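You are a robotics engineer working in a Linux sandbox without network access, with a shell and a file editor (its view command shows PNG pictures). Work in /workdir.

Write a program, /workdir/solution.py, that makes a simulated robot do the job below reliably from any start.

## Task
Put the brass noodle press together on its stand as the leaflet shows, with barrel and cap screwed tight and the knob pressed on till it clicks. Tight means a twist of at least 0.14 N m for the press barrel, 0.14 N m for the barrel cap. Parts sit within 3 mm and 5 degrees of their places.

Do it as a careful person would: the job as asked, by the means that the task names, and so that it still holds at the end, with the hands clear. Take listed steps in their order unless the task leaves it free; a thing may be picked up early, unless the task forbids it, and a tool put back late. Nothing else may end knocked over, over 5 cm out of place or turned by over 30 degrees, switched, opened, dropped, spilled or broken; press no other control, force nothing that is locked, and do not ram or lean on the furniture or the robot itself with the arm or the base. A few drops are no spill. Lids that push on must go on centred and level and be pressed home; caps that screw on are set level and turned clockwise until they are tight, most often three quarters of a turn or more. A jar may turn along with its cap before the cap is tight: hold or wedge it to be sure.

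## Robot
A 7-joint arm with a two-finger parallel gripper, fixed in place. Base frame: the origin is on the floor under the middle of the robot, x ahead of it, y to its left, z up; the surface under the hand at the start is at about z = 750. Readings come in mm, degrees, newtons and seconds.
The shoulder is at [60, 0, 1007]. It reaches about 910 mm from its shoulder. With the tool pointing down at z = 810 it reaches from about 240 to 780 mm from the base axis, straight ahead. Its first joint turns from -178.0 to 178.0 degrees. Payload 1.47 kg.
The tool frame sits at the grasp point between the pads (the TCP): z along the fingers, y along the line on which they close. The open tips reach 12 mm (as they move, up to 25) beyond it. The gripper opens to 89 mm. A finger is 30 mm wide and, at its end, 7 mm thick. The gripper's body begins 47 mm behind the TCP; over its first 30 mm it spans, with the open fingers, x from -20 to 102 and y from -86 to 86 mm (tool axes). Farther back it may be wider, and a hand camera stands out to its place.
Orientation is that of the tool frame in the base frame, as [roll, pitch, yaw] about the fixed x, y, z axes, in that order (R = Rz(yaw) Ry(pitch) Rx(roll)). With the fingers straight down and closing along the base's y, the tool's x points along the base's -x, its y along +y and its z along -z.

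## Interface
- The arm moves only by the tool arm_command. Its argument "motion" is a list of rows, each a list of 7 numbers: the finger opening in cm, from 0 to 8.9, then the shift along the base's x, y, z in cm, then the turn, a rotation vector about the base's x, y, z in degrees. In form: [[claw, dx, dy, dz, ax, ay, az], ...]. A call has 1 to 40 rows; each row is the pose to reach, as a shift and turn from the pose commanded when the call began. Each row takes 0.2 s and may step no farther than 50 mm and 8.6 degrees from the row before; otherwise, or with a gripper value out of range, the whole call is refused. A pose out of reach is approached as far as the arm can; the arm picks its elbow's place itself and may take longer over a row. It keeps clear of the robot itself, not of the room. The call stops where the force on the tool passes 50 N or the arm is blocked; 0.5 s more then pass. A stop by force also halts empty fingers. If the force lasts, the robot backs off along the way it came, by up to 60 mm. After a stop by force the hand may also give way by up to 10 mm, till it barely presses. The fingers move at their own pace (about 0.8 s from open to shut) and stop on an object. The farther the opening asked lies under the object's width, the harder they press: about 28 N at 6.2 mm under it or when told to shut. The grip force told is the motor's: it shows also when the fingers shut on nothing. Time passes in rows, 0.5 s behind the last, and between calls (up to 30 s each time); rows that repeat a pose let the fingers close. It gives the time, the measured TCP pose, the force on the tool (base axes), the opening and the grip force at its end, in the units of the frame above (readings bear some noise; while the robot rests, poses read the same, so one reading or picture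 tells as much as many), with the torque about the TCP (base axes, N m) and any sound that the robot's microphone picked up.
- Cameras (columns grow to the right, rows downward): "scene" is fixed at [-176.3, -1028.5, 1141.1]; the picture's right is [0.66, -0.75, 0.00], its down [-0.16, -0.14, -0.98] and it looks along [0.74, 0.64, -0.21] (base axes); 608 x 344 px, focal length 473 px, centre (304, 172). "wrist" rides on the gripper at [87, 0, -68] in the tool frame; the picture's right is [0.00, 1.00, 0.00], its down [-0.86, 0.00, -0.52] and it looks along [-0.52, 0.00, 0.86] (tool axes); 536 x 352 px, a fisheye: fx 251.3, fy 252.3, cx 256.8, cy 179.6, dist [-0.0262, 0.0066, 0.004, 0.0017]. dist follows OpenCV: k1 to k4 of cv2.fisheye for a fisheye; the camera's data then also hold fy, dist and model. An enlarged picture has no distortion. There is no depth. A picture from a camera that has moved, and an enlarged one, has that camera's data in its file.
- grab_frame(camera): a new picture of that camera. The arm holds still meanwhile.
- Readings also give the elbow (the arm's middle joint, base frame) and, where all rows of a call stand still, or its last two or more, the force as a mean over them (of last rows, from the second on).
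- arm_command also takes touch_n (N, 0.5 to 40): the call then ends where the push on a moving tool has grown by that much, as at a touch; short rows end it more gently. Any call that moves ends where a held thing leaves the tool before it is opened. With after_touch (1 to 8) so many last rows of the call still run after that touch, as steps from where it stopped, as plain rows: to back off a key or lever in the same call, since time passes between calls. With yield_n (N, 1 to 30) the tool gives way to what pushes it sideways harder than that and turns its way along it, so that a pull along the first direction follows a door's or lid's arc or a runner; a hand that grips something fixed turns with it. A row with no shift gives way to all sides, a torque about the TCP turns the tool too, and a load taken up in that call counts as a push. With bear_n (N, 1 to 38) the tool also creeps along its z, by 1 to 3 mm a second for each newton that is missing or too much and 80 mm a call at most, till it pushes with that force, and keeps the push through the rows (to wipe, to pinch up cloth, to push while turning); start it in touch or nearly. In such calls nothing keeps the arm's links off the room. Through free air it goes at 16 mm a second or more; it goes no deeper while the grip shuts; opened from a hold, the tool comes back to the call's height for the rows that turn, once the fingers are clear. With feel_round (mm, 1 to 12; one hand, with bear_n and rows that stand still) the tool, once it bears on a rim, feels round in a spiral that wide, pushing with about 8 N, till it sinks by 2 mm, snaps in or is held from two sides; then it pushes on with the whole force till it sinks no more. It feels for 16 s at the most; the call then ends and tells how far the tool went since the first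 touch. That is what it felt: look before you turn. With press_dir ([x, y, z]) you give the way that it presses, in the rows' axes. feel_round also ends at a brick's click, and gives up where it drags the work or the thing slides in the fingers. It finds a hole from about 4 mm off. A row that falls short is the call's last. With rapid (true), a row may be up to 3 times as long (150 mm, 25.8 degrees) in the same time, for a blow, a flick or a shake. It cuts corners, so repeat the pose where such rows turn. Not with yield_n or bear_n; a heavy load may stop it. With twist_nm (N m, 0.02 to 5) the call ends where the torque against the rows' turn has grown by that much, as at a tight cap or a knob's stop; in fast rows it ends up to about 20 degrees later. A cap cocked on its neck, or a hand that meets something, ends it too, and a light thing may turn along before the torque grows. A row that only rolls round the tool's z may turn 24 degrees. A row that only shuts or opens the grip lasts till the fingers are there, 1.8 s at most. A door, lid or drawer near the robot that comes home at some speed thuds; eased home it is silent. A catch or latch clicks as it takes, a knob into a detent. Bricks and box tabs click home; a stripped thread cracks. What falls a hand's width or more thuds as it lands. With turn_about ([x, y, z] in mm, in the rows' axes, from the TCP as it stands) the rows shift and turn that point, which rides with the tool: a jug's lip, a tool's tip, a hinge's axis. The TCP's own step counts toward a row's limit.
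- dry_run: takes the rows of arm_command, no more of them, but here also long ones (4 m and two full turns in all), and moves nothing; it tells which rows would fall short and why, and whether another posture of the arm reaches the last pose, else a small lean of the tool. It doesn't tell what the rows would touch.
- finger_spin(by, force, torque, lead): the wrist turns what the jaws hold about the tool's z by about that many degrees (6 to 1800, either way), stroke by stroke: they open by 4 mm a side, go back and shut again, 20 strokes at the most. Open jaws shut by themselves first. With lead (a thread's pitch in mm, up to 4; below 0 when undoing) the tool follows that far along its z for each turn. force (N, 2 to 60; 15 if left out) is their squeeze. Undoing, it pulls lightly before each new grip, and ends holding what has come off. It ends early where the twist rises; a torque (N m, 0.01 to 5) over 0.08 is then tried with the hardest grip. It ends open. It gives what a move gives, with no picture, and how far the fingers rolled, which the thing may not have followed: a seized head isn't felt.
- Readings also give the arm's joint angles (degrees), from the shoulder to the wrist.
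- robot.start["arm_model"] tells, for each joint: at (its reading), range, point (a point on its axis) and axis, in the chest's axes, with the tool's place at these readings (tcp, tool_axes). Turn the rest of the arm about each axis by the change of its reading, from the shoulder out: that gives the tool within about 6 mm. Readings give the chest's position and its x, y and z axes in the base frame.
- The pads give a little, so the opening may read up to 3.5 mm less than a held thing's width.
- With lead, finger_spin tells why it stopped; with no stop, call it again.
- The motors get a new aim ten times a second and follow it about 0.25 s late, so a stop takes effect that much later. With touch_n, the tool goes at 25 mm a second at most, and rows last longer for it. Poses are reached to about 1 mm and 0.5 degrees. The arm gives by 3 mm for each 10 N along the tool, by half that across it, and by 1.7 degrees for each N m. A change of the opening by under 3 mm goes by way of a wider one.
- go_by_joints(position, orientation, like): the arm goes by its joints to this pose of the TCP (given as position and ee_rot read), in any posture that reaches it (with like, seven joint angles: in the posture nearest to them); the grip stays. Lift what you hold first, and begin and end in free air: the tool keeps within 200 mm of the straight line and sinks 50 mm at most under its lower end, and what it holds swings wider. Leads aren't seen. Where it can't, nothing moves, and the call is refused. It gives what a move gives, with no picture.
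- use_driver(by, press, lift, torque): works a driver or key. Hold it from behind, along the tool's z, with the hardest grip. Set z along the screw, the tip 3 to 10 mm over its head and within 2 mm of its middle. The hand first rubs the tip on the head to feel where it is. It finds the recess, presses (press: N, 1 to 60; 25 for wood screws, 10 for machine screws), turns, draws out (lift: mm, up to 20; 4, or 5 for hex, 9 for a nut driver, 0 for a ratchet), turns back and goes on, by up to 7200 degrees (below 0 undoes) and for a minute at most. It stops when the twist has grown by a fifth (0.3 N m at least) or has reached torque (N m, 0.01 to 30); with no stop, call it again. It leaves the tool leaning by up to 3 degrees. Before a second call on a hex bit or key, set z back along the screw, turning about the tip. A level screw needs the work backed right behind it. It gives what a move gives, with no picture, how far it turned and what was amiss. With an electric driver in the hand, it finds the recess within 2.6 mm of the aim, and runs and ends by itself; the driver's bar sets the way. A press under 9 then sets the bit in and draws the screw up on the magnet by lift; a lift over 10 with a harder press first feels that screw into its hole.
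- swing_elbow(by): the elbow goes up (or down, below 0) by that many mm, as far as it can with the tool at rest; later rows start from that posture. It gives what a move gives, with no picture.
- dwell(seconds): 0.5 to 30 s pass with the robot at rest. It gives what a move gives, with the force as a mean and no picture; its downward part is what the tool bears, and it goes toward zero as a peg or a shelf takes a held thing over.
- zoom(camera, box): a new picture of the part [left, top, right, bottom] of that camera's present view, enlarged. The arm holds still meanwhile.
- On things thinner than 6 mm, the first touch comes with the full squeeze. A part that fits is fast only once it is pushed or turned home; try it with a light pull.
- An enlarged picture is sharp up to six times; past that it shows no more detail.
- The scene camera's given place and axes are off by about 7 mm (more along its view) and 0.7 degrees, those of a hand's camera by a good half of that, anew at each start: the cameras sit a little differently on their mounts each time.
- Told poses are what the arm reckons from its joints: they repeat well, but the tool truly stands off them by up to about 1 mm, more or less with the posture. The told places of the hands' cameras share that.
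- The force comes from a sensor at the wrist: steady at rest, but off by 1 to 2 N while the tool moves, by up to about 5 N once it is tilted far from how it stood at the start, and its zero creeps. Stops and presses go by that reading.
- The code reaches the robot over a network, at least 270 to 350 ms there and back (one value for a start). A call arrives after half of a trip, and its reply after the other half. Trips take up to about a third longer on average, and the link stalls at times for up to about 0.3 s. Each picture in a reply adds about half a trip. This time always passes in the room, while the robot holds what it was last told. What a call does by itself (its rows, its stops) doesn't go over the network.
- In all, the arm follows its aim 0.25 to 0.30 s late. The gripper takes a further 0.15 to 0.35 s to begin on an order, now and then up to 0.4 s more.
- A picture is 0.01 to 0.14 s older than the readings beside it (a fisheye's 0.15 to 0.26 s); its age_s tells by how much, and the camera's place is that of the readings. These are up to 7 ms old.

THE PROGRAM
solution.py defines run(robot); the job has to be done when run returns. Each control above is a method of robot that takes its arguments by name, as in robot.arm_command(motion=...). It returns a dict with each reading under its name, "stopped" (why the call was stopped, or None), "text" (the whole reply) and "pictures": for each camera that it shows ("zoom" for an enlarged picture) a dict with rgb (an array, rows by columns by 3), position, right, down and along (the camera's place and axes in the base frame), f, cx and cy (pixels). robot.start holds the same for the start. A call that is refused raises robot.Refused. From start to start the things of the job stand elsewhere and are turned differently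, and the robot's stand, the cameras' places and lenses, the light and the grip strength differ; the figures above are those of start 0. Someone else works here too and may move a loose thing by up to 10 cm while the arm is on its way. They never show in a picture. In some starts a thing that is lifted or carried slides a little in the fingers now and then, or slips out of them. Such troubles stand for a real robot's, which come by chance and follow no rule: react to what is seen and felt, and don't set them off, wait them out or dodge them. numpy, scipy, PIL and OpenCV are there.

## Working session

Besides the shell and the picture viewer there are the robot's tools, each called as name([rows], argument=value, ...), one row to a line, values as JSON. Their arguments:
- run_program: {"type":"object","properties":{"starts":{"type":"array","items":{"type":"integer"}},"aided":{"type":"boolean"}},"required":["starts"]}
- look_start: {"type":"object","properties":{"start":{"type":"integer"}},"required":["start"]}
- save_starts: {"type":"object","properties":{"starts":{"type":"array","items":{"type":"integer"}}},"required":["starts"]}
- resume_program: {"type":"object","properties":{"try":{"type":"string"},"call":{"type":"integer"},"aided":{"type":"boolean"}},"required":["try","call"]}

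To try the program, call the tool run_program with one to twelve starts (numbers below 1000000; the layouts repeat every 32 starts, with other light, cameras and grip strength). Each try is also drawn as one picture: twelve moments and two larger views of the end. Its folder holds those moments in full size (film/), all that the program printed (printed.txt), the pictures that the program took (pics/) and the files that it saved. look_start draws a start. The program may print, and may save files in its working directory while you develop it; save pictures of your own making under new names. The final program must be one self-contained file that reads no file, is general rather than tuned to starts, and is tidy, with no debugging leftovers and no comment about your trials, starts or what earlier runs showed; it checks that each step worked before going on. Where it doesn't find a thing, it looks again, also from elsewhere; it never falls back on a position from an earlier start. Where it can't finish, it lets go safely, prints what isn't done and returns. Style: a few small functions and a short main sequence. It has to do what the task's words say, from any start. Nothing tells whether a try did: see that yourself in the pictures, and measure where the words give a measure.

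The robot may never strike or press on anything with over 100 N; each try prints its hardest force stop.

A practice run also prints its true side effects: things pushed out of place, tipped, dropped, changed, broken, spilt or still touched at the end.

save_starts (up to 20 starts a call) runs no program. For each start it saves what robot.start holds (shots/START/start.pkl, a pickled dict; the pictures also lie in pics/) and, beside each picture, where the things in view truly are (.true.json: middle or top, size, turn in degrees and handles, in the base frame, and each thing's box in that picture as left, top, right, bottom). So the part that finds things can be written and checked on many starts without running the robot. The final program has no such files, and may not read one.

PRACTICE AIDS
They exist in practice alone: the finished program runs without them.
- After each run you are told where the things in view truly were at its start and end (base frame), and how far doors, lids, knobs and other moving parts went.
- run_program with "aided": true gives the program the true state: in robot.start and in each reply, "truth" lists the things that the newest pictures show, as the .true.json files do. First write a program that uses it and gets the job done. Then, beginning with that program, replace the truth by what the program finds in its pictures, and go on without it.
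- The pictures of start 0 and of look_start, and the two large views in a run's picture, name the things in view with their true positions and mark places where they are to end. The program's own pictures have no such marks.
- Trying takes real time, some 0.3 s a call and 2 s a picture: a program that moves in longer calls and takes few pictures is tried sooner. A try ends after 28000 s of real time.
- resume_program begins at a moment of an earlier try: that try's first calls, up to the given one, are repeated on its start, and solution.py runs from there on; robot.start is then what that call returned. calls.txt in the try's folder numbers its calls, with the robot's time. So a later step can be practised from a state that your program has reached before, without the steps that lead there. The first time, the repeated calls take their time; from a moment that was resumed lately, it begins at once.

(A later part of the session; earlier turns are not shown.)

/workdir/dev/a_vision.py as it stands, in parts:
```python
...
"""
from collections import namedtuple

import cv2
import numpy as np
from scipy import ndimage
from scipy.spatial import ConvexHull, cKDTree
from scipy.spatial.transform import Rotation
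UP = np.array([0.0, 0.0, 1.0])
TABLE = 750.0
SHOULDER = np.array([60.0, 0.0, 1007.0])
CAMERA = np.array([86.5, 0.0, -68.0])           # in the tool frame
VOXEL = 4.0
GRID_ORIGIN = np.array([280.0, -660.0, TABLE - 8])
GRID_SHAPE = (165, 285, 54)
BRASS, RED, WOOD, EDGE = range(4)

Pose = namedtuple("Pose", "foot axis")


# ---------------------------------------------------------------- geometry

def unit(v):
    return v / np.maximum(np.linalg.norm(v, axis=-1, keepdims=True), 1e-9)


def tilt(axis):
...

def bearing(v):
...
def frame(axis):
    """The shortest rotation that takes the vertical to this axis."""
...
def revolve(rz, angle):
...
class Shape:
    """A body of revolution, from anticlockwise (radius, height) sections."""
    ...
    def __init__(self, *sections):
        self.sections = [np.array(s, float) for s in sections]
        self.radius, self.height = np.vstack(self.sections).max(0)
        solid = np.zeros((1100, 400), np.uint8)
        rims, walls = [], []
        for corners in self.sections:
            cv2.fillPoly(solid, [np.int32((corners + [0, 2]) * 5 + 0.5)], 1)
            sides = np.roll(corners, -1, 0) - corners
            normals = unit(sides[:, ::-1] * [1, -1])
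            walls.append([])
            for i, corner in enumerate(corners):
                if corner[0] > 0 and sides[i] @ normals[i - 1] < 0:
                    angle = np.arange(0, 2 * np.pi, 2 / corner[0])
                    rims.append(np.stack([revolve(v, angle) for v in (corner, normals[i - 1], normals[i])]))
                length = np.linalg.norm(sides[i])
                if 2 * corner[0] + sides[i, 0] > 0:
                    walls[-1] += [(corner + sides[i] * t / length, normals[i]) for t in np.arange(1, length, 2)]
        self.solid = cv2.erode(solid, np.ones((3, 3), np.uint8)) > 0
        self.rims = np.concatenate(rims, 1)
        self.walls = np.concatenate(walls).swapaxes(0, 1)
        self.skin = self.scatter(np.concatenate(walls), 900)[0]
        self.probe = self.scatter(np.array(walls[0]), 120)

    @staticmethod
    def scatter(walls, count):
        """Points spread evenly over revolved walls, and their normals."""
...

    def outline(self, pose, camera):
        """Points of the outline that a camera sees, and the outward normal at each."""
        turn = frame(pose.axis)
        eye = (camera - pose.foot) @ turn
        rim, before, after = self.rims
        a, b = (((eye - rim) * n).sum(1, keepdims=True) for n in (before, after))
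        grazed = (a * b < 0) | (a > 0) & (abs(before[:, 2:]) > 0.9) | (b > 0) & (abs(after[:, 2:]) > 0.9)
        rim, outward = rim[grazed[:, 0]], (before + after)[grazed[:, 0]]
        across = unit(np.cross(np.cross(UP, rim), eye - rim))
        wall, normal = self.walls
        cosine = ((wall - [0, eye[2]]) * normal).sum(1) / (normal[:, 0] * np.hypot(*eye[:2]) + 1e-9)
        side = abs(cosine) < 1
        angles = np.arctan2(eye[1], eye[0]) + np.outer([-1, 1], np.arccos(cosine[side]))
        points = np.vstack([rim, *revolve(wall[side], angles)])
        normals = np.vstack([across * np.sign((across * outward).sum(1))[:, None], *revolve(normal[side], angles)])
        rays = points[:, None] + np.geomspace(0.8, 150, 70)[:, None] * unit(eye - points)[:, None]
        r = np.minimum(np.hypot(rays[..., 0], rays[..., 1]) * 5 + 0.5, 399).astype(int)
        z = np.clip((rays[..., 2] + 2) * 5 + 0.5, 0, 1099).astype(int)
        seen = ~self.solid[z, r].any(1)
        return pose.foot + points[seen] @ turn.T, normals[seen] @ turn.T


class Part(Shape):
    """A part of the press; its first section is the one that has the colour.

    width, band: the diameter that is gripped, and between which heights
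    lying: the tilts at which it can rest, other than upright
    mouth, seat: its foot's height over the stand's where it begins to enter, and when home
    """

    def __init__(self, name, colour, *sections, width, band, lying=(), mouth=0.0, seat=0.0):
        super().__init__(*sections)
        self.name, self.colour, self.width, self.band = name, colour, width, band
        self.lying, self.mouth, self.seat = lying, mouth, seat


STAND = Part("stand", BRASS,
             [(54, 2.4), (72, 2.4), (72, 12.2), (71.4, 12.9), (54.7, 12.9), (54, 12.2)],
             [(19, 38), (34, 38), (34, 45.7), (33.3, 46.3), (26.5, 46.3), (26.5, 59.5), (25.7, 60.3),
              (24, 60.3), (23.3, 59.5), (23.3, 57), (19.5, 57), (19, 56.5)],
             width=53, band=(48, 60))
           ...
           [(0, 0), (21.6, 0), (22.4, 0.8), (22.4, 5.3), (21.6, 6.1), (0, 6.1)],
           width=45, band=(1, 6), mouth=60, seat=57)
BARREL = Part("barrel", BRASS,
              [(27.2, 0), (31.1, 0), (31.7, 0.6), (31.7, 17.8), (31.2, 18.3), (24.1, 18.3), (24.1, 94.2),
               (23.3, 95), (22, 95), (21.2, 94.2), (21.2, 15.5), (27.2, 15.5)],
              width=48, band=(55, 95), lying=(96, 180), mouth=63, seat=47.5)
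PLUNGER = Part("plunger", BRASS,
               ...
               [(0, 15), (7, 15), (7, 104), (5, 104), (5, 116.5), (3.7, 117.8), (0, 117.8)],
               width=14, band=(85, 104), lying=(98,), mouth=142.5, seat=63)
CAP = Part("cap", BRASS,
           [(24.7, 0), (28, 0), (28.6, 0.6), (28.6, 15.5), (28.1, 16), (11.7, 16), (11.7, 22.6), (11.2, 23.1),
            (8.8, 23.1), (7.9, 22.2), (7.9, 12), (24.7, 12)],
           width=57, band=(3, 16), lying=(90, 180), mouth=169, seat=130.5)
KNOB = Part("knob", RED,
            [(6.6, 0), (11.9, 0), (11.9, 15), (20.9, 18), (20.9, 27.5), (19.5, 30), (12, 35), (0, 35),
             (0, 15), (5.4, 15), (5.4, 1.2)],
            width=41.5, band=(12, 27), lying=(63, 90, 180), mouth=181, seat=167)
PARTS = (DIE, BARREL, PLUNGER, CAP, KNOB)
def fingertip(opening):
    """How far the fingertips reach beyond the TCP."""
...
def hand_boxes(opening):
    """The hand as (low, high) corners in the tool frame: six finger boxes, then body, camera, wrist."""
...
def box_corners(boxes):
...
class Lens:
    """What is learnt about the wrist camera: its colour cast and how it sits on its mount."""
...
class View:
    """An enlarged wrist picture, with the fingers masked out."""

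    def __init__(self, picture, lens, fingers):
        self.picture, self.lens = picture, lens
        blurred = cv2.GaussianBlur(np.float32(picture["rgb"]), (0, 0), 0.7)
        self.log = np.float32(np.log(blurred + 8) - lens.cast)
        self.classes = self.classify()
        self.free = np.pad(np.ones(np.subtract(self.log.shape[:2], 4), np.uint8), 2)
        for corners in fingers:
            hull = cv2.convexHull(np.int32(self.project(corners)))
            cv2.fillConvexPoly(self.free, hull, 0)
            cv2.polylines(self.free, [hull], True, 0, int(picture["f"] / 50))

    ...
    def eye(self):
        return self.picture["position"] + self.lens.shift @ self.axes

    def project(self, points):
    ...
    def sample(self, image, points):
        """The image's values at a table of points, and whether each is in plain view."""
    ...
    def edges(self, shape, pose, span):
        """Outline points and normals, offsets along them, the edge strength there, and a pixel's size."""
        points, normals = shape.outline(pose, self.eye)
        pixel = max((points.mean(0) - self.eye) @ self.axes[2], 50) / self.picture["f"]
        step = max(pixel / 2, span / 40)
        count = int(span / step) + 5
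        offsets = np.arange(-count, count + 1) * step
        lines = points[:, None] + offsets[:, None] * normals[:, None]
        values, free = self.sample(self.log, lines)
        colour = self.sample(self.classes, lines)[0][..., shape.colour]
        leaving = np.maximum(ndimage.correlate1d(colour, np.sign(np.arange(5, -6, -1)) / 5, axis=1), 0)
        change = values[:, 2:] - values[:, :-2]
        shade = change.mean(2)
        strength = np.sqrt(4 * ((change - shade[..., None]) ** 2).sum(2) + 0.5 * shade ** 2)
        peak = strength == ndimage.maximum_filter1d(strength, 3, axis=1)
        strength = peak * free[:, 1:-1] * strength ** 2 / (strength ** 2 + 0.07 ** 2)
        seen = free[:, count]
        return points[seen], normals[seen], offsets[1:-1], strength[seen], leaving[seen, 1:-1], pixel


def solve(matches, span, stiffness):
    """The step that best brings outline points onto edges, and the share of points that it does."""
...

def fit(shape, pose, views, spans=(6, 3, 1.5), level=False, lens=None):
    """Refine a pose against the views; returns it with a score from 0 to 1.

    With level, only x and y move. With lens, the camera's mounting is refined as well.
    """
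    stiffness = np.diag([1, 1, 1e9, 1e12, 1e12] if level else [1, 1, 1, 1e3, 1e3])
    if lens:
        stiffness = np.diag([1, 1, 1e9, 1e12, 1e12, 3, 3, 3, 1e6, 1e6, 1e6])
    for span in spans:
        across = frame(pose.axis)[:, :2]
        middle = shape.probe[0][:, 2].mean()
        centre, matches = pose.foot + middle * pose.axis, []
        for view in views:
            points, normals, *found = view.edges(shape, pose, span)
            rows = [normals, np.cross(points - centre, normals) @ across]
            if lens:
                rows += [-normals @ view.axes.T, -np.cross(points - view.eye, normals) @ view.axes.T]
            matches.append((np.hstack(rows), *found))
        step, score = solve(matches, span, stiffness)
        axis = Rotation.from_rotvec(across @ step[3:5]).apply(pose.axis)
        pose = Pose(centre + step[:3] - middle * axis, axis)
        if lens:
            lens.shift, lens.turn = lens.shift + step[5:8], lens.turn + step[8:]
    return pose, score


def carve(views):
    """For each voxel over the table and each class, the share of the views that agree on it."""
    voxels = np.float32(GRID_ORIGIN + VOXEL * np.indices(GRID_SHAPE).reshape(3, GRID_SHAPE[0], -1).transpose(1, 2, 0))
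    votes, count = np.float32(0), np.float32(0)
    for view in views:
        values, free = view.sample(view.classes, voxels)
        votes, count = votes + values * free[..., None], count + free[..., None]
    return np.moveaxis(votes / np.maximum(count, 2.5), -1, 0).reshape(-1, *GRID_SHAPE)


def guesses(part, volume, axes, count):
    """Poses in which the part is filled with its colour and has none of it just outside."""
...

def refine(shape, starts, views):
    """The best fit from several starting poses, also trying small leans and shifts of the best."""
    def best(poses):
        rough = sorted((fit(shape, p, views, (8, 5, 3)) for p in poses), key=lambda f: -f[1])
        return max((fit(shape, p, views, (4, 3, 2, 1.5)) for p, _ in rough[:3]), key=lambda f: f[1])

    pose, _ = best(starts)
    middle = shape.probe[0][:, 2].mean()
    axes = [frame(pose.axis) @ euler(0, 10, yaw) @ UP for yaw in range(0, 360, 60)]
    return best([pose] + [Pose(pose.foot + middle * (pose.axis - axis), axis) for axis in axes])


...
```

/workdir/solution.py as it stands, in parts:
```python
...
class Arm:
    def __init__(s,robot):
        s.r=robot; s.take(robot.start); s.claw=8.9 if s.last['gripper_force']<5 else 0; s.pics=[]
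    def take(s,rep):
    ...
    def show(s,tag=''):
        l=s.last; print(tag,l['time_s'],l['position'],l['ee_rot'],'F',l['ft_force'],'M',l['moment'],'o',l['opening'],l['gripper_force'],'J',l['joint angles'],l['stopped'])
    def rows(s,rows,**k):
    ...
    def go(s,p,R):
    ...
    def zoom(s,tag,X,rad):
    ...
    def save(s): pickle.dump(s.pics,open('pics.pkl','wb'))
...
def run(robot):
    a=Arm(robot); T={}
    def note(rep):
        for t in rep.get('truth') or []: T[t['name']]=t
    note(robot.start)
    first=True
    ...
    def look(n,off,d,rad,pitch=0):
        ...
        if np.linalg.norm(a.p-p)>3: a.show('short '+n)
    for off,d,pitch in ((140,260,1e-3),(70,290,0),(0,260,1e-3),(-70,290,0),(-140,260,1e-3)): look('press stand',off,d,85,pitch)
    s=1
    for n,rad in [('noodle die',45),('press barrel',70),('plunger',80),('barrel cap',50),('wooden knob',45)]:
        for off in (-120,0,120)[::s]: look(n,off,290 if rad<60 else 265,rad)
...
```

View /workdir/pics/m.png

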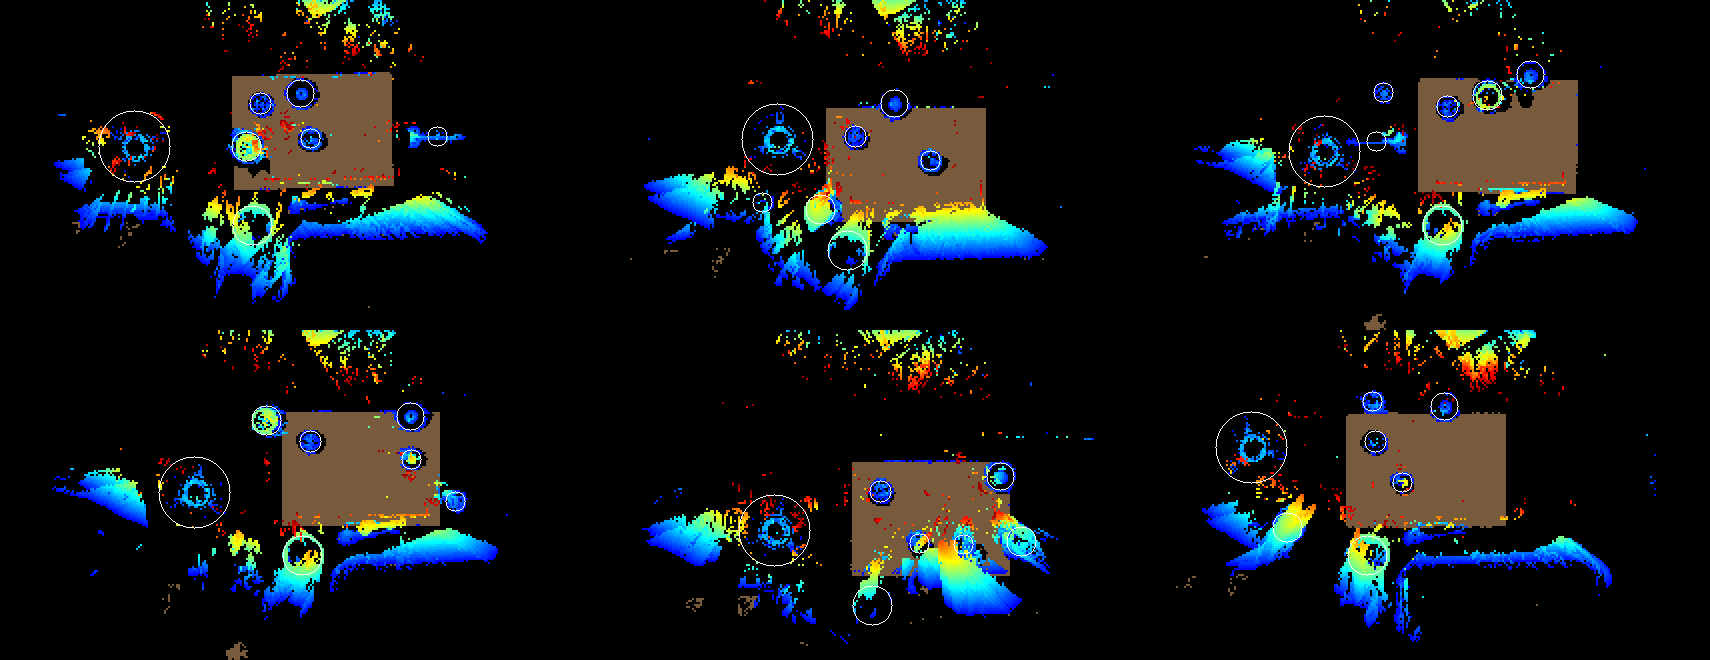

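```bash
cd /workdir; python3 - <<'EOF'
s=open('dev/a_vision.py').read()
def rep(a,b):
    global s
    assert a in s,a
    s=s.replace(a,b)
rep("from scipy.spatial import ConvexHull, cKDTree","from scipy.spatial import ConvexHull, cKDTree")
rep("GRID_SHAPE = (165, 285, 54)","GRID_SHAPE = (165, 285, 32)")
rep('''        rays = points[:, None] + np.geomspace(0.8, 150, 70)[:, None] * unit(eye - points)[:, None]
        r = np.minimum(np.hypot(rays[..., 0], rays[..., 1]) * 5 + 0.5, 399).astype(int)
        z = np.clip((rays[..., 2] + 2) * 5 + 0.5, 0, 1099).astype(int)
        seen = ~self.solid[z, r].any(1)
        return pose.foot + points[seen] @ turn.T, normals[seen] @ turn.T
''','''        points, normals = pose.foot + points @ turn.T, normals @ turn.T
        seen = ~self.hides(pose, points, camera)
        return points[seen], normals[seen]
''')
rep('''    def outline(self, pose, camera):''','''    def contains(self, pose, points):
        x, y, z = np.moveaxis(np.float32(points - pose.foot) @ np.float32(frame(pose.axis)), -1, 0)
        return self.solid[np.int32(np.clip((z + 2) * 5 + 0.5, 0, 1099)),
                          np.int32(np.minimum(np.sqrt(x * x + y * y) * 5 + 0.5, 399))]

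    def hides(self, pose, points, camera):
        rays = points + RAY_STEPS[:, None, None] * unit(camera - points)
        return self.contains(pose, rays).any(0)

    def outline(self, pose, camera):''')
rep("BRASS, RED, WOOD, EDGE = range(4)\n","RAY_STEPS = np.geomspace(0.8, 150, 70)\nBRASS, RED, WOOD, EDGE = range(4)\n")
rep('''        self.probe = self.scatter(np.array(walls[0]), 120)
''','''        self.probe = self.scatter(np.array(walls[0]), 120)
        self.middle = self.probe[0][:, 2].mean()
''')
rep('''    def contains(self''','''    def leaned(self, pose, axis):
        """The pose with another axis and the same middle."""
        return Pose(pose.foot + self.middle * (pose.axis - axis), axis)

    def contains(self''')
rep('''    """An enlarged wrist picture, with the fingers masked out."""

    def __init__(self, picture, lens, fingers):
        self.picture, self.lens = picture, lens
''','''    """An enlarged wrist picture. The fingers are masked out; solids are (shape, pose) of what is in the way."""

    def __init__(self, picture, lens, fingers, solids=()):
        self.picture, self.lens, self.solids = picture, lens, solids
''')
rep('''        seen = free[:, count]
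''','''        seen = free[:, count]
        for solid, where in self.solids:
            if solid is not shape:
                seen = seen & ~solid.hides(where, points, self.eye)
''')
i=s.index("def fit(shape"); j=s.index("def carve(")
s=s[:i]+'''def plausibility(shape, pose, views):
    """1 where the shape has its colour and sinks into neither the table nor a known solid."""
    points = shape.points(pose)
    if points[:, 2].min() < TABLE - 4:
        return 0.0
    if any(solid.contains(where, points).mean() > 0.12 for solid, where in views[0].solids if solid is not shape):
        return 0.0
    body = pose.foot + (shape.probe[0] - 2 * shape.probe[1]) @ frame(pose.axis).T
    colour = np.concatenate([values[free] for values, free in (v.sample(v.classes, body[None]) for v in views)])
    return min(2 * colour[:, shape.colour].sum() / (len(colour) + 1), 1.0)


def fit(shape, pose, views, spans=(6, 3, 1.5, 1), plane=None, lens=None):
    """Refine a pose against the views; returns it with a score from 0 to 1.

    With plane, a normal, it moves only in that plane. With lens, the camera's mounting is refined too.
    """
    for span in spans:
        across = frame(pose.axis)[:, :2]
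        stiffness = np.diag([1, 1, 1, 1e3, 1e3] + ([3, 3, 3, 1e6, 1e6, 1e6] if lens else []))
        if plane is not None:
            stiffness[:3, :3] += 1e8 * np.outer(plane, plane)
            stiffness[3:5, 3:5] += 1e10 * (np.eye(2) - np.outer(plane @ across, plane @ across))
        centre, matches = pose.foot + shape.middle * pose.axis, []
        for view in views:
            points, normals, *found = view.edges(shape, pose, span)
            rows = [normals, np.cross(points - centre, normals) @ across]
            if lens:
                rows += [-normals @ view.axes.T, -np.cross(points - view.eye, normals) @ view.axes.T]
            matches.append((np.hstack(rows), *found))
        step, score = solve(matches, span, stiffness)
        axis = Rotation.from_rotvec(across @ step[3:5]).apply(pose.axis)
        pose = Pose(centre + step[:3] - shape.middle * axis, axis)
        if lens:
            lens.shift, lens.turn = lens.shift + step[5:8], lens.turn + step[8:]
    return Fit(score * plausibility(shape, pose, views), pose)


def best_fit(shape, starts, views, plane=None):
    """Fit roughly from every starting pose, then finely from the best three."""
    rough = sorted((fit(shape, pose, views, (8, 5, 3), plane) for pose in starts), key=lambda f: -f.score)
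    fine = [fit(shape, f.pose, views, (4, 3, 2, 1), plane) for f in rough[:3]]
    return max(fine, key=lambda f: f.score, default=Fit(0.0, None))


'''+s[j:]
s=s[:s.index("def refine(")]+'''def leaning(tilts, step):
    """Axes with these tilts, all round the vertical."""
    return [euler(0, t, yaw) @ UP for t in tilts for yaw in range(0, 360 if t % 180 else 1, step)]


def search(part, volume, views):
    """The part's likeliest pose anywhere on the table."""
    starts = guesses(part, volume, [UP], 4) + guesses(part, volume, leaning([12], 60), 2)
    for angle in part.lying:
        starts += guesses(part, volume, leaning([angle], 15), 2 if angle == 180 else 8)
    return best_fit(part, starts, views)


def refine(part, pose, views):
    """The part's exact pose from close views; a squat part is tried in all the ways it can rest."""
    axes = [pose.axis, UP] + (leaning(part.lying, 45) if part.height < 2 * part.radius else [])
    pose = best_fit(part, [part.leaned(pose, axis) for axis in axes], views).pose
    return best_fit(part, [part.leaned(pose, frame(pose.axis) @ axis) for axis in leaning([0, 9], 60)], views)
'''
rep('Pose = namedtuple("Pose", "foot axis")\n','''Pose = namedtuple("Pose", "foot axis")
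Fit = namedtuple("Fit", "score pose")
Hand = namedtuple("Hand", "position turn")


class Setback(Exception):
    """A step did not go as it should; it may be tried again."""
''')
open('dev/a_vision.py','w').write(s)
EOF
cat > dev/b_arm.py <<'EOF'


# ---------------------------------------------------------------- moving

def azimuth(point):
    return bearing(point - SHOULDER)


def distance_out(point):
    return np.linalg.norm((point - SHOULDER)[..., :2], axis=-1)


def relative_yaw(hand):
    """Where the camera stands out: 0 is away from the robot, and the wrist's stop is near 180."""
    return (bearing(hand.turn[:, 1]) + 90 - azimuth(hand.position) + 180) % 360 - 180


def slack(hand):
    """How much farther the arm could stretch."""
    wrist = (hand.position - SHOULDER) @ hand.turn - [0, 0, 247]
    return 642 - np.hypot(wrist[2], np.hypot(*wrist[:2]) - 76)


def within_reach(hand, farthest=np.inf):
    """The pose, drawn toward the robot as far as is needed."""
    inward = -2 * unit((hand.position - SHOULDER) * [1, 1, 0])
    while distance_out(hand.position) > (400 if slack(hand) < 0 else farthest):
        hand = shifted(hand, inward)
    return hand


def shifted(hand, shift):
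    return Hand(hand.position + shift, hand.turn)


def in_world(hand, pose):
    return Pose(hand.position + hand.turn @ pose.foot, hand.turn @ pose.axis)


def in_hand(hand, pose):
    return Pose((pose.foot - hand.position) @ hand.turn, pose.axis @ hand.turn)


def slant(hold):
    """The tool's pitch when the part that it holds is upright."""
    return np.degrees(np.arctan2(-hold.axis[0], -hold.axis[2]))


def holding_at(hold, foot, yaw, part_tilt=0):
    """The hand's pose that puts the held part's foot at this point, with this tilt."""
    turn = euler(180, slant(hold) - np.sign(slant(hold)) * part_tilt, yaw)
    return Hand(foot - turn @ hold.foot, turn)


def difference(start, end):
    """Shift and rotation vector from one pose of the hand to another."""
    return end.position - start.position, Rotation.from_matrix(end.turn @ start.turn.T).as_rotvec(degrees=True)


class Arm:
    """The robot's controls in absolute poses; part is what it holds, and hold that part's pose in the hand."""

    def __init__(self, robot):
        self.robot = robot
        self.lens = Lens(robot.start["pictures"]["wrist"]["rgb"])
        self.claw = OPEN
        self.part = self.hold = None
        self.read(robot.start)

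    def read(self, reply):
        self.reply = reply
        self.hand = Hand(np.array(reply["position"]), euler(*reply["ee_rot"]))
        self.opening = reply["opening"]
        trace(self)  # DEBUG
        if self.part and (self.opening < self.part.width - 6 or "left the" in (reply["stopped"] or "")):
            name, self.part = self.part.name, None
            raise Setback(f"the {name} slipped out of the fingers")
        return reply

    def command(self, moves, **options):
        rows = [[self.claw / 10, *map(float, shift / 10), *map(float, turn)] for shift, turn in moves]
        return self.read(self.robot.arm_command(motion=rows, **options))

    def stay(self, rows=2, **options):
        return self.command([np.zeros((2, 3))] * rows, **options)

    def grip(self, opening):
        self.part, self.claw = None, float(min(opening, OPEN))
        self.stay()

    def move(self, *waypoints, step=30, **options):
        """Go straight through the waypoints; False if something stopped the arm."""
        path = [self.hand]
        for end in waypoints:
            start = path[-1]
            shift, turn = difference(start, end)
            count = 1 + int(max(np.linalg.norm(shift) / step, np.linalg.norm(turn) / 8))
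            path += [Hand(start.position + t * shift, Rotation.from_rotvec(t * turn, True).as_matrix() @ start.turn)
                     for t in np.linspace(0, 1, count + 1)[1:]]
        for i in range(0, len(path) - 1, 20):
            if self.command([difference(path[i], hand) for hand in path[i + 1:i + 21]], **options)["stopped"]:
                return False
        return True

    def touch(self, hand, force=4):
        """Go slowly toward a pose until something is touched; returns the distance left."""
        self.move(hand, step=4, touch_n=force)
        return np.linalg.norm(hand.position - self.hand.position)

    def hang(self, turn):
        """How far the hand and its load hang below the TCP."""
        points = np.vstack(box_corners(hand_boxes(self.opening)))
        if self.part:
            points = np.vstack([points, self.part.points(self.hold)])
        return -(points @ turn[2]).min()

    def travel(self, goal, floor):
        """Go up, across with everything above the floor height, and down; the wrist avoids its stop."""
        def lifted(position, turn):
            return within_reach(Hand(np.r_[position[:2], max(position[2], floor + self.hang(turn))], turn))

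        first, last = relative_yaw(self.hand), relative_yaw(goal)
        if abs(first) > 120 and first * self.reply["joint angles"][6] > 0:
            first -= 360 * np.sign(first)
        path = [within_reach(shifted(self.hand, (lifted(*self.hand).position - self.hand.position) * UP / 3)),
                lifted(*self.hand)]
        for t in np.linspace(0, 1, 4):
            position = (1 - t) * self.hand.position + t * goal.position
            path.append(lifted(position, euler(180, 0, azimuth(position) + (1 - t) * first + t * last)))
        if not self.move(*path, lifted(*goal), within_reach(goal)):
            raise Setback("the arm was stopped on its way")

    def picture(self, box, solids):
        zoomed = self.robot.zoom(camera="wrist", box=[int(v) for v in box])["pictures"]["zoom"]
        fingers = self.hand.position + box_corners(hand_boxes(self.opening)[:6]) @ self.hand.turn.T
        keep(self, zoomed)  # DEBUG
        return View(zoomed, self.lens, fingers, solids)

    def look(self, point, radius, solids=()):
        """An enlarged picture of what lies within the radius of a point."""
        start = self.robot.start
        fisheye = start["pictures"]["wrist"]
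        mount = np.array([fisheye[k] for k in ("right", "down", "along")]) @ euler(*start["ee_rot"])
        ray = mount @ ((point - self.hand.position) @ self.hand.turn - CAMERA)
        centre = [fisheye["cx"], fisheye["cy"]] + fisheye["f"] * np.radians(tilt(unit(ray))) * unit(ray[:2])
        half = np.clip(fisheye["f"] * radius / np.linalg.norm(ray), 35, 130)
        centre = np.clip(centre, half, np.array(fisheye["rgb"].shape[1::-1]) - half)
        return self.picture([*(centre - half), *(centre + half)], solids)


# ---------------------------------------------------------------- finding things

class Bench:
    """What is known of the table: the parts' poses, the board, other things, and the press so far."""

    def __init__(self):
        self.poses = {}
        self.mounted = []
        self.press = STAND
        self.board = self.clutter = np.zeros((0, 3))

    def add(self, part):
        self.mounted.append(part)
        self.poses.pop(part)
        self.press = Shape(*self.press.sections, *(section + [0, part.seat] for section in part.sections))

    def place(self, part):
        return Pose(self.poses[STAND].foot + part.seat * UP, UP)

    def solids(self):
        return [(self.press, self.poses[STAND])]

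    def obstacles(self, but):
        loose = [part.points(pose) for part, pose in self.poses.items() if part is not but]
        return np.vstack([np.zeros((1, 3))] + loose + [part.points(self.place(part)) for part in self.mounted])

    def floor(self, but=None):
        """A height that clears the parts and the crockery."""
        return max(self.obstacles(but)[:, 2].max(), TABLE + 95) + 14


def look_around(arm, bench, point, radius, solids, sides=(-120, 0, 120), offsets=(70,)):
    """Pictures of a point from several sides, the hand standing back from it by the offsets in turn."""
    views = []
    for i, side in enumerate(sides[::-1] if relative_yaw(arm.hand) > 0 else sides):
        turn = euler(180, 0, azimuth(point) + side)
        position = np.r_[point[:2], max(TABLE + 215, point[2] + 110)] + offsets[i % len(offsets)] * turn[:, 0]
        arm.travel(within_reach(Hand(position, turn), 620), bench.floor())
        views.append(arm.look(point, radius, solids))
    return views


def scan(arm, bench, radius):
    """Wide pictures of the whole work area."""
    views = []
    arm.grip(OPEN)
    for angle in (15, -12, -38):
        for side in (125, 0, -125) if relative_yaw(arm.hand) > 0 else (-125, 0, 125):
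            position = SHOULDER * [1, 1, 0] + revolve(np.array([radius, TABLE + 350]), np.radians(angle))
            arm.travel(Hand(position, euler(180, 0, angle + side)), bench.floor())
            views.append(arm.picture([127, 0, 387, 260], ()))
    return views


def find_stand(arm, bench, views):
    """Find the stand in wide views, then look closely and calibrate the camera on it."""
    starts = [Pose(np.r_[pose.foot[:2], TABLE], UP) for pose in guesses(STAND, carve(views), [UP], 3)]
    for pose in starts:
        close = look_around(arm, bench, pose.foot + 30 * UP, 90, (), (-140, -70, 0, 70, 140), (-5, 70))
        lens = arm.lens
        before = lens.shift, lens.turn
        found = fit(bench.press, pose, views + close, (16, 12, 8, 5, 3, 2, 1, 1), UP, lens)
        log("stand", found, lens.shift.round(2), np.degrees(lens.turn).round(2))  # DEBUG
        if found.score > SURE:
            bench.poses[STAND] = found.pose
            return close
        lens.shift, lens.turn = before
    raise Setback("the stand was not found")


def survey(arm, bench):
    """Look over the table, each time from other places, and note where everything is."""
    views = scan(arm, bench, next(bench.scan_radii))
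    views += find_stand(arm, bench, views)
    for view in views:
        view.solids = bench.solids()
    volume = carve(views)
    for part in PARTS[len(bench.mounted):]:
        found = search(part, volume, views)
        log("survey", part.name, found)  # DEBUG
        bench.poses[part] = found.pose if found.score > SURE / 2 else bench.place(part)
    layer = int((BOARD - GRID_ORIGIN[2]) / VOXEL)
    patches, _ = ndimage.label(volume[WOOD, :, :, layer:layer + 1] > 0.7)
    largest = 1 + np.bincount(patches.ravel(), minlength=2)[1:].argmax()
    bench.board = GRID_ORIGIN + VOXEL * (np.argwhere(patches == largest) + [0, 0, layer])
    marks = GRID_ORIGIN + VOXEL * np.argwhere(volume[EDGE] > 0.9)
    bench.clutter = marks[(marks[:, 2] > BOARD + 8) & (cKDTree(bench.obstacles(None)).query(marks)[0] > 20)]


def locate(arm, bench, part):
    """Measure a part's pose from close by; if it is not where it was, survey the table again."""
    for attempt in range(2):
        if attempt:
            survey(arm, bench)
        arm.grip(OPEN)
        pose = bench.poses[part]
        middle = pose.foot + part.height / 2 * pose.axis
        views = look_around(arm, bench, middle, np.hypot(part.radius, part.height / 2) + 20, bench.solids(),
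                            offsets=(70 - 0.5 * (middle[2] - TABLE),))
        found = refine(part, pose, views)
        log("locate", part.name, found, views=views, shape=part)  # DEBUG
        if found.score > SURE:
            bench.poses[part] = found.pose
            return found.pose
    raise Setback(f"the {part.name} was not found")


def measure_hold(arm):
    """See how the part really sits between the pads; it may have slid or swung there."""
    part, hand = arm.part, arm.hand
    pose = in_world(hand, arm.hold)
    view = arm.look(pose.foot + part.height / 2 * pose.axis, np.hypot(part.radius, part.height / 3) + 12)
    pad = np.array([0, 0, fingertip(arm.opening) - 8])
    swung = [Pose(pad + turn @ (arm.hold.foot - pad) + drop * UP, turn @ arm.hold.axis)
             for turn in (euler(0, angle, 0) for angle in (-10, 0, 10)) for drop in (0, 6, 12)]
    near = fit(part, pose, [view], plane=hand.turn[:, 1])
    far = best_fit(part, [in_world(hand, hold) for hold in swung], [view], hand.turn[:, 1])
    found = far if far.score > near.score + 0.04 else near
    log("hold", part.name, Fit(found.score, in_hand(hand, found.pose)), "was", arm.hold.foot.round(1), round(near.score, 2), views=[view], shape=part, pose=found.pose)  # DEBUG
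    if found.score < SURE / 1.5:
        raise Setback(f"the {part.name} is not clearly seen in the hand")
    arm.hold = in_hand(hand, found.pose)


# ---------------------------------------------------------------- choosing grips and places

def gaps(hand, boxes, points):
    """The distance from each point to the nearest of the hand's boxes."""
    local = ((points - hand.position) @ hand.turn)[:, None]
    return np.linalg.norm(np.maximum(np.maximum(boxes[:, 0] - local, local - boxes[:, 1]), 0), axis=2).min(1)


def crowding(hand, boxes, obstacles, clutter, room):
    """A cost for coming within this room of parts, or near other things, which may be taller than they look."""
    gap = gaps(hand, boxes, obstacles).min()
    near = clutter[np.linalg.norm(clutter - hand.position, axis=1) < 250]
    brushed = [(gaps(hand, boxes, near + rise * UP) < 10).sum() for rise in (0, 80)]
    return 400 * (gap < 3) + 60 * max(1 - gap / room, 0) ** 2 + np.sqrt(brushed) @ [3, 1]


def lowest(hand, boxes):
    return hand.position[2] + (box_corners(boxes) @ hand.turn[2]).min()


def resting_hand(part, hold, spot, yaw, part_tilt):
    """The hand's pose that rests the held part on a spot."""
    hand = holding_at(hold, spot, yaw, part_tilt)
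    points = part.points(in_world(hand, hold))
    return shifted(hand, spot - np.r_[points[:, :2].mean(0), points[:, 2].min()])


def best_rest(part, hold):
    """The most upright way to set the part down from this hold with the hand clear of the board."""
    boxes = hand_boxes(part.width)
    for angle in (0, *part.lying):
        hand = resting_hand(part, hold, np.zeros(3), 0, angle)
        if lowest(hand, boxes[:6]) > 1 and lowest(hand, boxes[6:]) > 8 and hand.turn[2, 2] < -0.08:
            return angle
    return 180


def grips(part, pose):
    """Poses of the hand that close across the part: along its axis if it stands, else from above."""
    low, high = part.band
    if tilt(pose.axis) < 35:
        base, yaws, pitches = frame(pose.axis), range(0, 360, 15), (0, -15, -30)
        heights = [(low + high) / 2]
    else:
        flipped = tilt(pose.axis) > 160
        base = frame(-pose.axis) if flipped else np.eye(3)
        yaws = range(0, 360, 20) if flipped else bearing(pose.axis) + np.array([0, 180])
        pitches, heights = range(-10, 36, 5), part.waists
    for yaw, pitch, height in product(yaws, pitches, heights):
        point, turn = pose.foot + height * pose.axis, base @ euler(180, pitch, yaw)
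        room = height - low if tilt(pose.axis) < 35 else point[2] - part.points(pose)[:, 2].min() - 2
        depth = min((room - 15 * abs(np.sin(np.radians(pitch)))) / np.cos(np.radians(pitch)), 20)
        for bite in {depth, min(depth, 10) if tilt(pose.axis) >= 35 else depth} if depth > 1 else ():
            yield Hand(point - (fingertip(part.width) - bite) * turn[:, 2], turn), bite


def plan_grip(bench, part, pose):
    """The grip that has room and is most use: best along the axis, else one to stand the part up with."""
    boxes, obstacles = hand_boxes(part.width + PLAY), bench.obstacles(part)

    def cost(option):
        hand, bite = option
        hold = in_hand(hand, pose)
        back = shifted(hand, -standoff(part, hand, pose) * hand.turn[:, 2])
        return (crowding(hand, boxes, obstacles, bench.clutter, 25)
                + 500 * (min(slack(hand), slack(back)) < 0)
                + 500 * (lowest(hand, boxes[6:]) < BOARD + 6)
                + 300 * (gaps(hand, boxes[:6], bench.board).min(initial=9) < 0.5)
                + 100 * (abs(slant(hold)) > 5) + 0.5 * abs(slant(hold)) + 1.5 * best_rest(part, hold)
                + 6 * max(8 - bite, 0) + max(abs(relative_yaw(hand)) - 140, 0))

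    best = min(grips(part, pose), key=cost)
    log("grip", part.name, "cost", round(cost(best)), "bite", round(best[1], 1), "yaw", round(relative_yaw(best[0])), "slant", round(slant(in_hand(best[0], pose))), "rest", best_rest(part, in_hand(best[0], pose)))  # DEBUG
    return best[0]


def standoff(part, hand, pose):
    """How far back along the tool the fingertips are clear of the part."""
    local = part.points(in_hand(hand, pose))
    return fingertip(part.width) - local[abs(local[:, 0]) < 20, 2].min() + 8


def plan_rest(arm, bench):
    """Where on the board to set the held part down, the hand coming from the side if it must lean."""
    part, obstacles = arm.part, bench.obstacles(arm.part)[::3]
    held = part.points(arm.hold)
    boxes = np.concatenate([hand_boxes(part.width + PLAY), [[held.min(0) - 25, held.max(0) + 25]]])
    cover = cKDTree(bench.board).query_ball_point(bench.board, 45, return_length=True)
    spots = bench.board[cover >= 0.99 * cover.max(initial=0)][::23]
    if not len(spots):
        raise Setback("no free place was found on the board")
    angle = best_rest(part, arm.hold)
    options = [resting_hand(part, arm.hold, spot, azimuth(spot) + side, angle)
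               for spot in spots for side in (-115, -90, 90, 115)]
    return min(options, key=lambda hand: crowding(hand, boxes, obstacles, bench.clutter, 70)
               + 0.05 * abs(distance_out(hand.position) - 500) + 5 * max(20 - slack(hand), 0))


def plan_stand_place(bench):
    """The nearest clear place on the table from which the whole press is in reach."""
    foot = bench.poses[STAND].foot
    spots = foot + np.array(list(product(range(-120, 121, 5), range(-120, 121, 5), [0])))
    things = np.vstack([bench.board, bench.obstacles(STAND)[1:]])[:, :2]
    known_table = ConvexHull(np.vstack([things, STAND.points(bench.poses[STAND])[:, :2]])).equations
    inside = -(spots[:, :2] @ known_table[:, :2].T + known_table[:, 2]).max(1)
    gap = cKDTree(things).query(spots[:, :2])[0] - STAND.radius
    cost = (np.linalg.norm(spots - foot, axis=1) + 8 * np.maximum(distance_out(spots) - PRESS_REACH + 5, 0)
            + 50 * np.maximum(45 - inside, 0) + 50 * np.maximum(6 - gap, 0) + np.maximum(30 - gap, 0))
    return spots[cost.argmin()]


def working_yaw(bench, part):
    """The tool's yaw at the press: the camera to one side, where it has most room."""
    foot = bench.place(part).foot
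    position = foot + (part.band[0] + fingertip(part.width)) * UP
    boxes = hand_boxes(part.width + PLAY)
    others = bench.obstacles(part)
    others = others[np.linalg.norm((others - foot)[:, :2], axis=1) > 40]
    return max((azimuth(foot) + side for side in (60, 90, -60, -90, 130, -130)),
               key=lambda yaw: min(gaps(Hand(position, euler(180, 0, yaw)), boxes, others).min(), 20))


# ---------------------------------------------------------------- handling

def pick(arm, bench, part):
    """Close on a part, after a last look that it is still there."""
    pose = bench.poses[part]
    hand = plan_grip(bench, part, pose)
    back = standoff(part, hand, pose)
    arm.claw = min(part.width + PLAY, OPEN)
    arm.travel(shifted(hand, -(back + 12) * hand.turn[:, 2]), bench.floor())
    view = arm.look(pose.foot + part.height / 2 * pose.axis, np.hypot(part.radius, part.height / 2) + 10, bench.solids())
    seen = fit(part, pose, [view], (3, 2, 1), plane=view.axes[2] if tilt(pose.axis) > 35 else pose.axis)
    log("last look", part.name, seen, views=[view], shape=part)  # DEBUG
    if seen.score < SURE / 1.5 or np.linalg.norm(seen.pose.foot - pose.foot) > 3:
        raise Setback(f"the {part.name} is not where it was")
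    arm.move(shifted(hand, -back * hand.turn[:, 2]))
    if arm.touch(hand) > 2.5:
        arm.move(shifted(hand, -back * hand.turn[:, 2]))
        raise Setback(f"the fingers met something on their way to the {part.name}")
    arm.grip(0)
    if abs(arm.opening - part.width) > 4:
        raise Setback(f"the fingers did not close on the {part.name}")
    hold = in_hand(arm.hand, pose)
    arm.part, arm.hold = part, Pose(hold.foot * [1, 0, 1], unit(hold.axis * [1, 0, 1]))


def release(arm, bench):
    """Let go of the held part and draw the fingers back from it."""
    part, pose = arm.part, in_world(arm.hand, arm.hold)
    bench.poses[part] = pose
    arm.grip(part.width + PLAY)
    arm.move(within_reach(shifted(arm.hand, -standoff(part, arm.hand, pose) * arm.hand.turn[:, 2])), step=10)


def set_down(arm, bench):
    """Rest the held part on the board, as upright as the grip allows."""
    hand = plan_rest(arm, bench)
    arm.travel(shifted(hand, 25 * UP), bench.floor(arm.part))
    left = arm.touch(shifted(hand, -12 * UP))
    log("set down", hand.position.round(), round(left, 1))  # DEBUG
    release(arm, bench)


def bring_stand_near(arm, bench):
    """Lift the stand toward the robot if the top of the press would be out of reach."""
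    foot = bench.poses[STAND].foot
    if distance_out(foot) <= PRESS_REACH:
        return
    shift = plan_stand_place(bench) - foot
    pick(arm, bench, STAND)
    start = arm.hand
    arm.move(shifted(start, 8 * UP), shifted(start, shift + 8 * UP), step=8)
    arm.touch(shifted(start, shift - 4 * UP), force=12)
    release(arm, bench)
    survey(arm, bench)


def aim_at_press(arm, bench, yaw):
    """With the part in hand, measure once more where the press stands; returns the point to aim at."""
    part, stand = arm.part, bench.poses[STAND]
    hand = holding_at(arm.hold, stand.foot * [1, 1, 0] + bench.floor(part) * UP, yaw)
    arm.travel(shifted(hand, -45 * hand.turn[:, 0]), bench.floor(part))
    view = arm.look(stand.foot + bench.press.height / 3 * UP, 90, [(part, in_world(arm.hand, arm.hold))])
    found = fit(bench.press, stand, [view], plane=UP)
    log("press", found, views=[view], shape=bench.press)  # DEBUG
    if found.score < SURE:
        raise Setback("the stand is not where it was")
    bench.poses[STAND] = found.pose
    return found.pose.foot


def insert(arm, bench):
    """Lower the held part into its place on the press and let go."""
    part = arm.part
    yaw = working_yaw(bench, part)
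    for _ in range(3):
        foot = aim_at_press(arm, bench, yaw)
        measure_hold(arm)
        arm.move(within_reach(holding_at(arm.hold, np.r_[foot[:2], in_world(arm.hand, arm.hold).foot[2]], yaw)),
                 holding_at(arm.hold, foot + (part.mouth + 8) * UP, yaw), step=15)
        bench.poses[part] = bench.place(part)
        goal = holding_at(arm.hold, foot + (part.seat - 3) * UP, yaw)
        for _ in range(3):
            proud = arm.touch(goal) - 3
            log("insert", part.name, "proud", round(proud, 1))  # DEBUG
            if proud < part.proud + 2:
                return release(arm, bench)
            arm.stay(5, bear_n=4, feel_round=3, press_dir=[0, 0, -1])
            goal = Hand(np.r_[arm.hand.position[:2], goal.position[2]], goal.turn)
        arm.move(holding_at(arm.hold, foot + (part.mouth + 10) * UP, yaw), step=8)
    raise Setback(f"the {part.name} would not go in")


def straddle(arm, bench, part, opening, height):
    """Bring the tool down the press's axis until the fingertips are at this height on the part."""
    foot = np.r_[bench.poses[STAND].foot[:2], bench.poses[part].foot[2]]
    hand = Hand(foot + (height + fingertip(min(opening, part.width))) * UP, euler(180, 0, working_yaw(bench, part)))
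    arm.claw = opening
    arm.travel(shifted(hand, (part.height - height + 10) * UP), bench.floor())
    if arm.touch(hand) > 3:
        raise Setback(f"the fingers met something above the {part.name}")


def screw(arm, bench, part):
    """Turn the part clockwise until the wrist feels it tight."""
    straddle(arm, bench, part, part.width + PLAY, part.band[0])
    for _ in range(3):
        reply = arm.read(arm.robot.finger_spin(by=540, lead=THREAD_PITCH, torque=TWIST, force=25))
        arm.claw = arm.opening
        if "torque asked for" in reply["text"]:
            return
    raise Setback(f"the {part.name} did not get tight")


def click(arm, bench, part):
    """Press the knob home, then lift it a little: the plunger's weight must hang on it."""
    straddle(arm, bench, part, 0, part.height + 3)
    arm.stay(15, bear_n=20)
    arm.move(shifted(arm.hand, 20 * UP))
    straddle(arm, bench, part, part.width + PLAY, part.band[0])
    unloaded = arm.stay(5)["mean force"][2]
    arm.grip(0)
    start = arm.hand
    arm.move(shifted(start, 5 * UP), step=2)
    weight = unloaded - arm.stay(5)["mean force"][2]
    log("pull", round(weight, 2))  # DEBUG
    arm.touch(shifted(start, -2 * UP), force=5)
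    arm.grip(part.width + PLAY)
    if weight < 1.8:
        raise Setback("the knob did not click on")


FASTENING = {BARREL: screw, CAP: screw, KNOB: click}


def height_in_place(bench, part, pose):
    """How far the part stands above its seat; infinite if it is off the press's axis."""
    offset = pose.foot + part.band[1] * (pose.axis - UP) - bench.place(part).foot
    log("offset", part.name, offset.round(1), round(tilt(pose.axis), 1))  # DEBUG
    return offset[2] if np.hypot(*offset[:2]) < 2.5 and tilt(pose.axis) < 5 else np.inf


def install(arm, bench, part):
    """Look at the part and do whatever it needs next, until it is seen home and fast."""
    fast = part not in FASTENING
    for _ in range(8):
        height = height_in_place(bench, part, locate(arm, bench, part))
        if fast and height < 1.5:
            return bench.add(part)
        if not fast and height < part.proud + 2:
            FASTENING[part](arm, bench, part)
            bench.poses[part], fast = bench.place(part), True
            continue
        if fast and part in FASTENING:
            raise Setback(f"the {part.name} is fast but not seen home")
        pick(arm, bench, part)
        if abs(slant(arm.hold)) < 8:
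            insert(arm, bench)
        else:
            set_down(arm, bench)
    raise Setback(f"the {part.name} does not come to sit in its place")


def let_go(arm, bench):
    """Put down whatever is held and raise the open hand."""
    if arm.part:
        set_down(arm, bench)
    arm.grip(arm.opening + PLAY)
    rise = max(bench.floor() + arm.hang(arm.hand.turn) - arm.hand.position[2], 0)
    arm.move(within_reach(shifted(arm.hand, rise * UP)), step=15)


def persist(step, arm, bench, *args, tries=5):
    """Do a step, beginning it anew after a setback."""
    for left in reversed(range(tries)):
        try:
            return step(arm, bench, *args)
        except Setback as setback:
            print(f"Setback: {setback}.")
            let_go(arm, bench)
            if not left:
                raise


def run(robot):
    arm, bench = Arm(robot), Bench()
    try:
        persist(survey, arm, bench)
        persist(bring_stand_near, arm, bench)
        for part in PARTS:
            persist(install, arm, bench, part)
        print("The press is put together.")
    except (Setback, robot.Refused) as reason:
        print(f"Not fitted: {', '.join(part.name for part in PARTS[len(bench.mounted):])} ({reason}).")
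EOF
cat > dev/c_debug.py <<'EOF'


import pickle as _pk, time as _t
from PIL import Image as _Im
_P, _TILES, _ARM = [], [], []
_NAME={'stand':'press stand','die':'noodle die','barrel':'press barrel','plunger':'plunger','cap':'barrel cap','knob':'wooden knob'}
_LOG=open('log.txt','w'); _TR=open('trace.txt','w'); _print=print
def print(*a):
    _print(*a); log('>>>',*a)
def trace(arm):
    if not _ARM: _ARM.append(arm)
    l=arm.reply; extra=[x for x in l['text'].split('chest axes')[-1].split('\n')[1:] if not x.startswith('mean force')]
    _print(l['time_s'],l['position'],l['ee_rot'],'F',l['ft_force'],'M',l['moment'],'o',l['opening'],l['gripper_force'],'J',[round(j) for j in l['joint angles']],extra,file=_TR,flush=True)
    extra=[x[:170] for x in extra if 'as much as was asked' not in x and not x.startswith('strokes')]
    if extra: log('   !',*extra)
def keep(arm,q):
    _P.append(dict({k:v for k,v in q.items() if k!='rgb'},p=arm.hand.position,R=arm.hand.turn,opening=arm.opening,shift=arm.lens.shift,turn=arm.lens.turn,cast=arm.lens.cast,t=arm.reply['time_s'])); q['n']=len(_P)-1
def log(*a,views=None,shape=None,pose=None):
    out=[]
    for x in a:
        if isinstance(x,Fit):
            if x.pose is None: out.append('none'); continue
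            out.append(f'{x.score:.2f} {x.pose.foot.round(1)} tilt {tilt(x.pose.axis):.1f} to {bearing(x.pose.axis):.0f}'); pose=pose or x.pose
        else: out.append(str(x))
    t=_ARM[0].reply['time_s'] if _ARM else 0
    if views:
        out.append('#'+str(views[0].picture['n']))
        for v in views: _P[v.picture['n']].update(tag=a[0],part=getattr(shape,'name','press'),pose=tuple(pose))
        v=views[0]; im=v.picture['rgb'].copy()
        for p in v.project(v.edges(shape,pose,1)[0]): cv2.circle(im,tuple(int(round(float(c))) for c in p),1,(0,255,255),-1)
        cv2.putText(im,f'{t:.0f} {a[0]} #{v.picture["n"]}',(5,28),0,.9,(0,255,0),2); _TILES.append(cv2.resize(im,(300,300),interpolation=cv2.INTER_AREA))
    _print(f'{t:.0f}',*out,file=_LOG,flush=True)
_run=run
def run(robot):
    try: _run(robot)
    finally:
        _pk.dump(_P,open('meta.pkl','wb')); T=_TILES+[np.zeros((300,300,3),np.uint8)]*(-len(_TILES)%6)
        if T: _Im.fromarray(np.vstack([np.hstack(T[i:i+6]) for i in range(0,len(T),6)])).save('fits.jpg',quality=88)
EOF
python3 - <<'EOF'
s=open('dev/a_vision.py').read()
def rep(a,b):
    global s
    assert a in s,a
    s=s.replace(a,b)
rep("from collections import namedtuple\n","from collections import namedtuple\nfrom itertools import cycle, product\n")
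rep("TABLE = 750.0\n","""TABLE = 750.0
BOARD = TABLE + 8
OPEN = 89.0                                     # the gripper's widest opening
PLAY = 16.0                                     # how much wider than a part the fingers open
PRESS_REACH = 660.0                             # the stand's greatest distance from the shoulder
THREAD_PITCH = 2.0
TWIST = 0.22                                    # N m; tight is 0.14 or more
SURE = 0.3                                      # a fit with this score is believed
""")
rep('''    lying: the tilts at which it can rest, other than upright
    mouth, seat: its foot's height over the stand's where it begins to enter, and when home
''','''    lying, waists: the tilts at which it can rest other than upright, and the heights to grip it at then
    mouth, seat: its foot's height over the stand's where it begins to enter, and when home
    proud: how far above its seat it stops when it is lowered into place
''')
rep("lying=(), mouth=0.0, seat=0.0):","lying=(), waists=(), mouth=0, seat=0, proud=0):")
rep("self.lying, self.mouth, self.seat = lying, mouth, seat","self.lying, self.waists = lying, waists or [np.mean(band)]\n        self.mouth, self.seat, self.proud = mouth, seat, proud")
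rep("mouth=60, seat=57)","mouth=60, seat=57, proud=3)")
rep("lying=(96, 180), mouth=63, seat=47.5)","lying=(96, 180), waists=(45, 60), mouth=63, seat=47.5, proud=6)")
rep("lying=(98,), mouth=142.5, seat=63)","lying=(98,), waists=(65, 50, 85), mouth=142.5, seat=63)")
rep("mouth=169, seat=130.5)","mouth=181, seat=130.5, proud=6)")
rep("lying=(63, 90, 180), mouth=181, seat=167)","lying=(63, 90, 180), waists=(22.5,), mouth=181, seat=167, proud=2)")
open('dev/a_vision.py','w').write(s)
s=open('dev/b_arm.py').read()
rep("        self.board = self.clutter = np.zeros((0, 3))\n","        self.board = self.clutter = np.zeros((0, 3))\n        self.scan_radii = cycle((490, 550, 430))\n")
open('dev/b_arm.py','w').write(s)
EOF
cat > build.sh <<'EOF'
#!/bin/bash
# ./build.sh -> debug build; ./build.sh final -> clean solution.py
cd /workdir
if [ "$1" = final ]; then cat dev/a_vision.py dev/b_arm.py | grep -v '# DEBUG' > solution.py
else cat dev/a_vision.py dev/b_arm.py dev/c_debug.py $1 > solution.py; fi
python3 -m py_compile solution.py && wc -l solution.py
EOF
chmod +x build.sh; ./build.sh
```

```text
1023 solution.py
```

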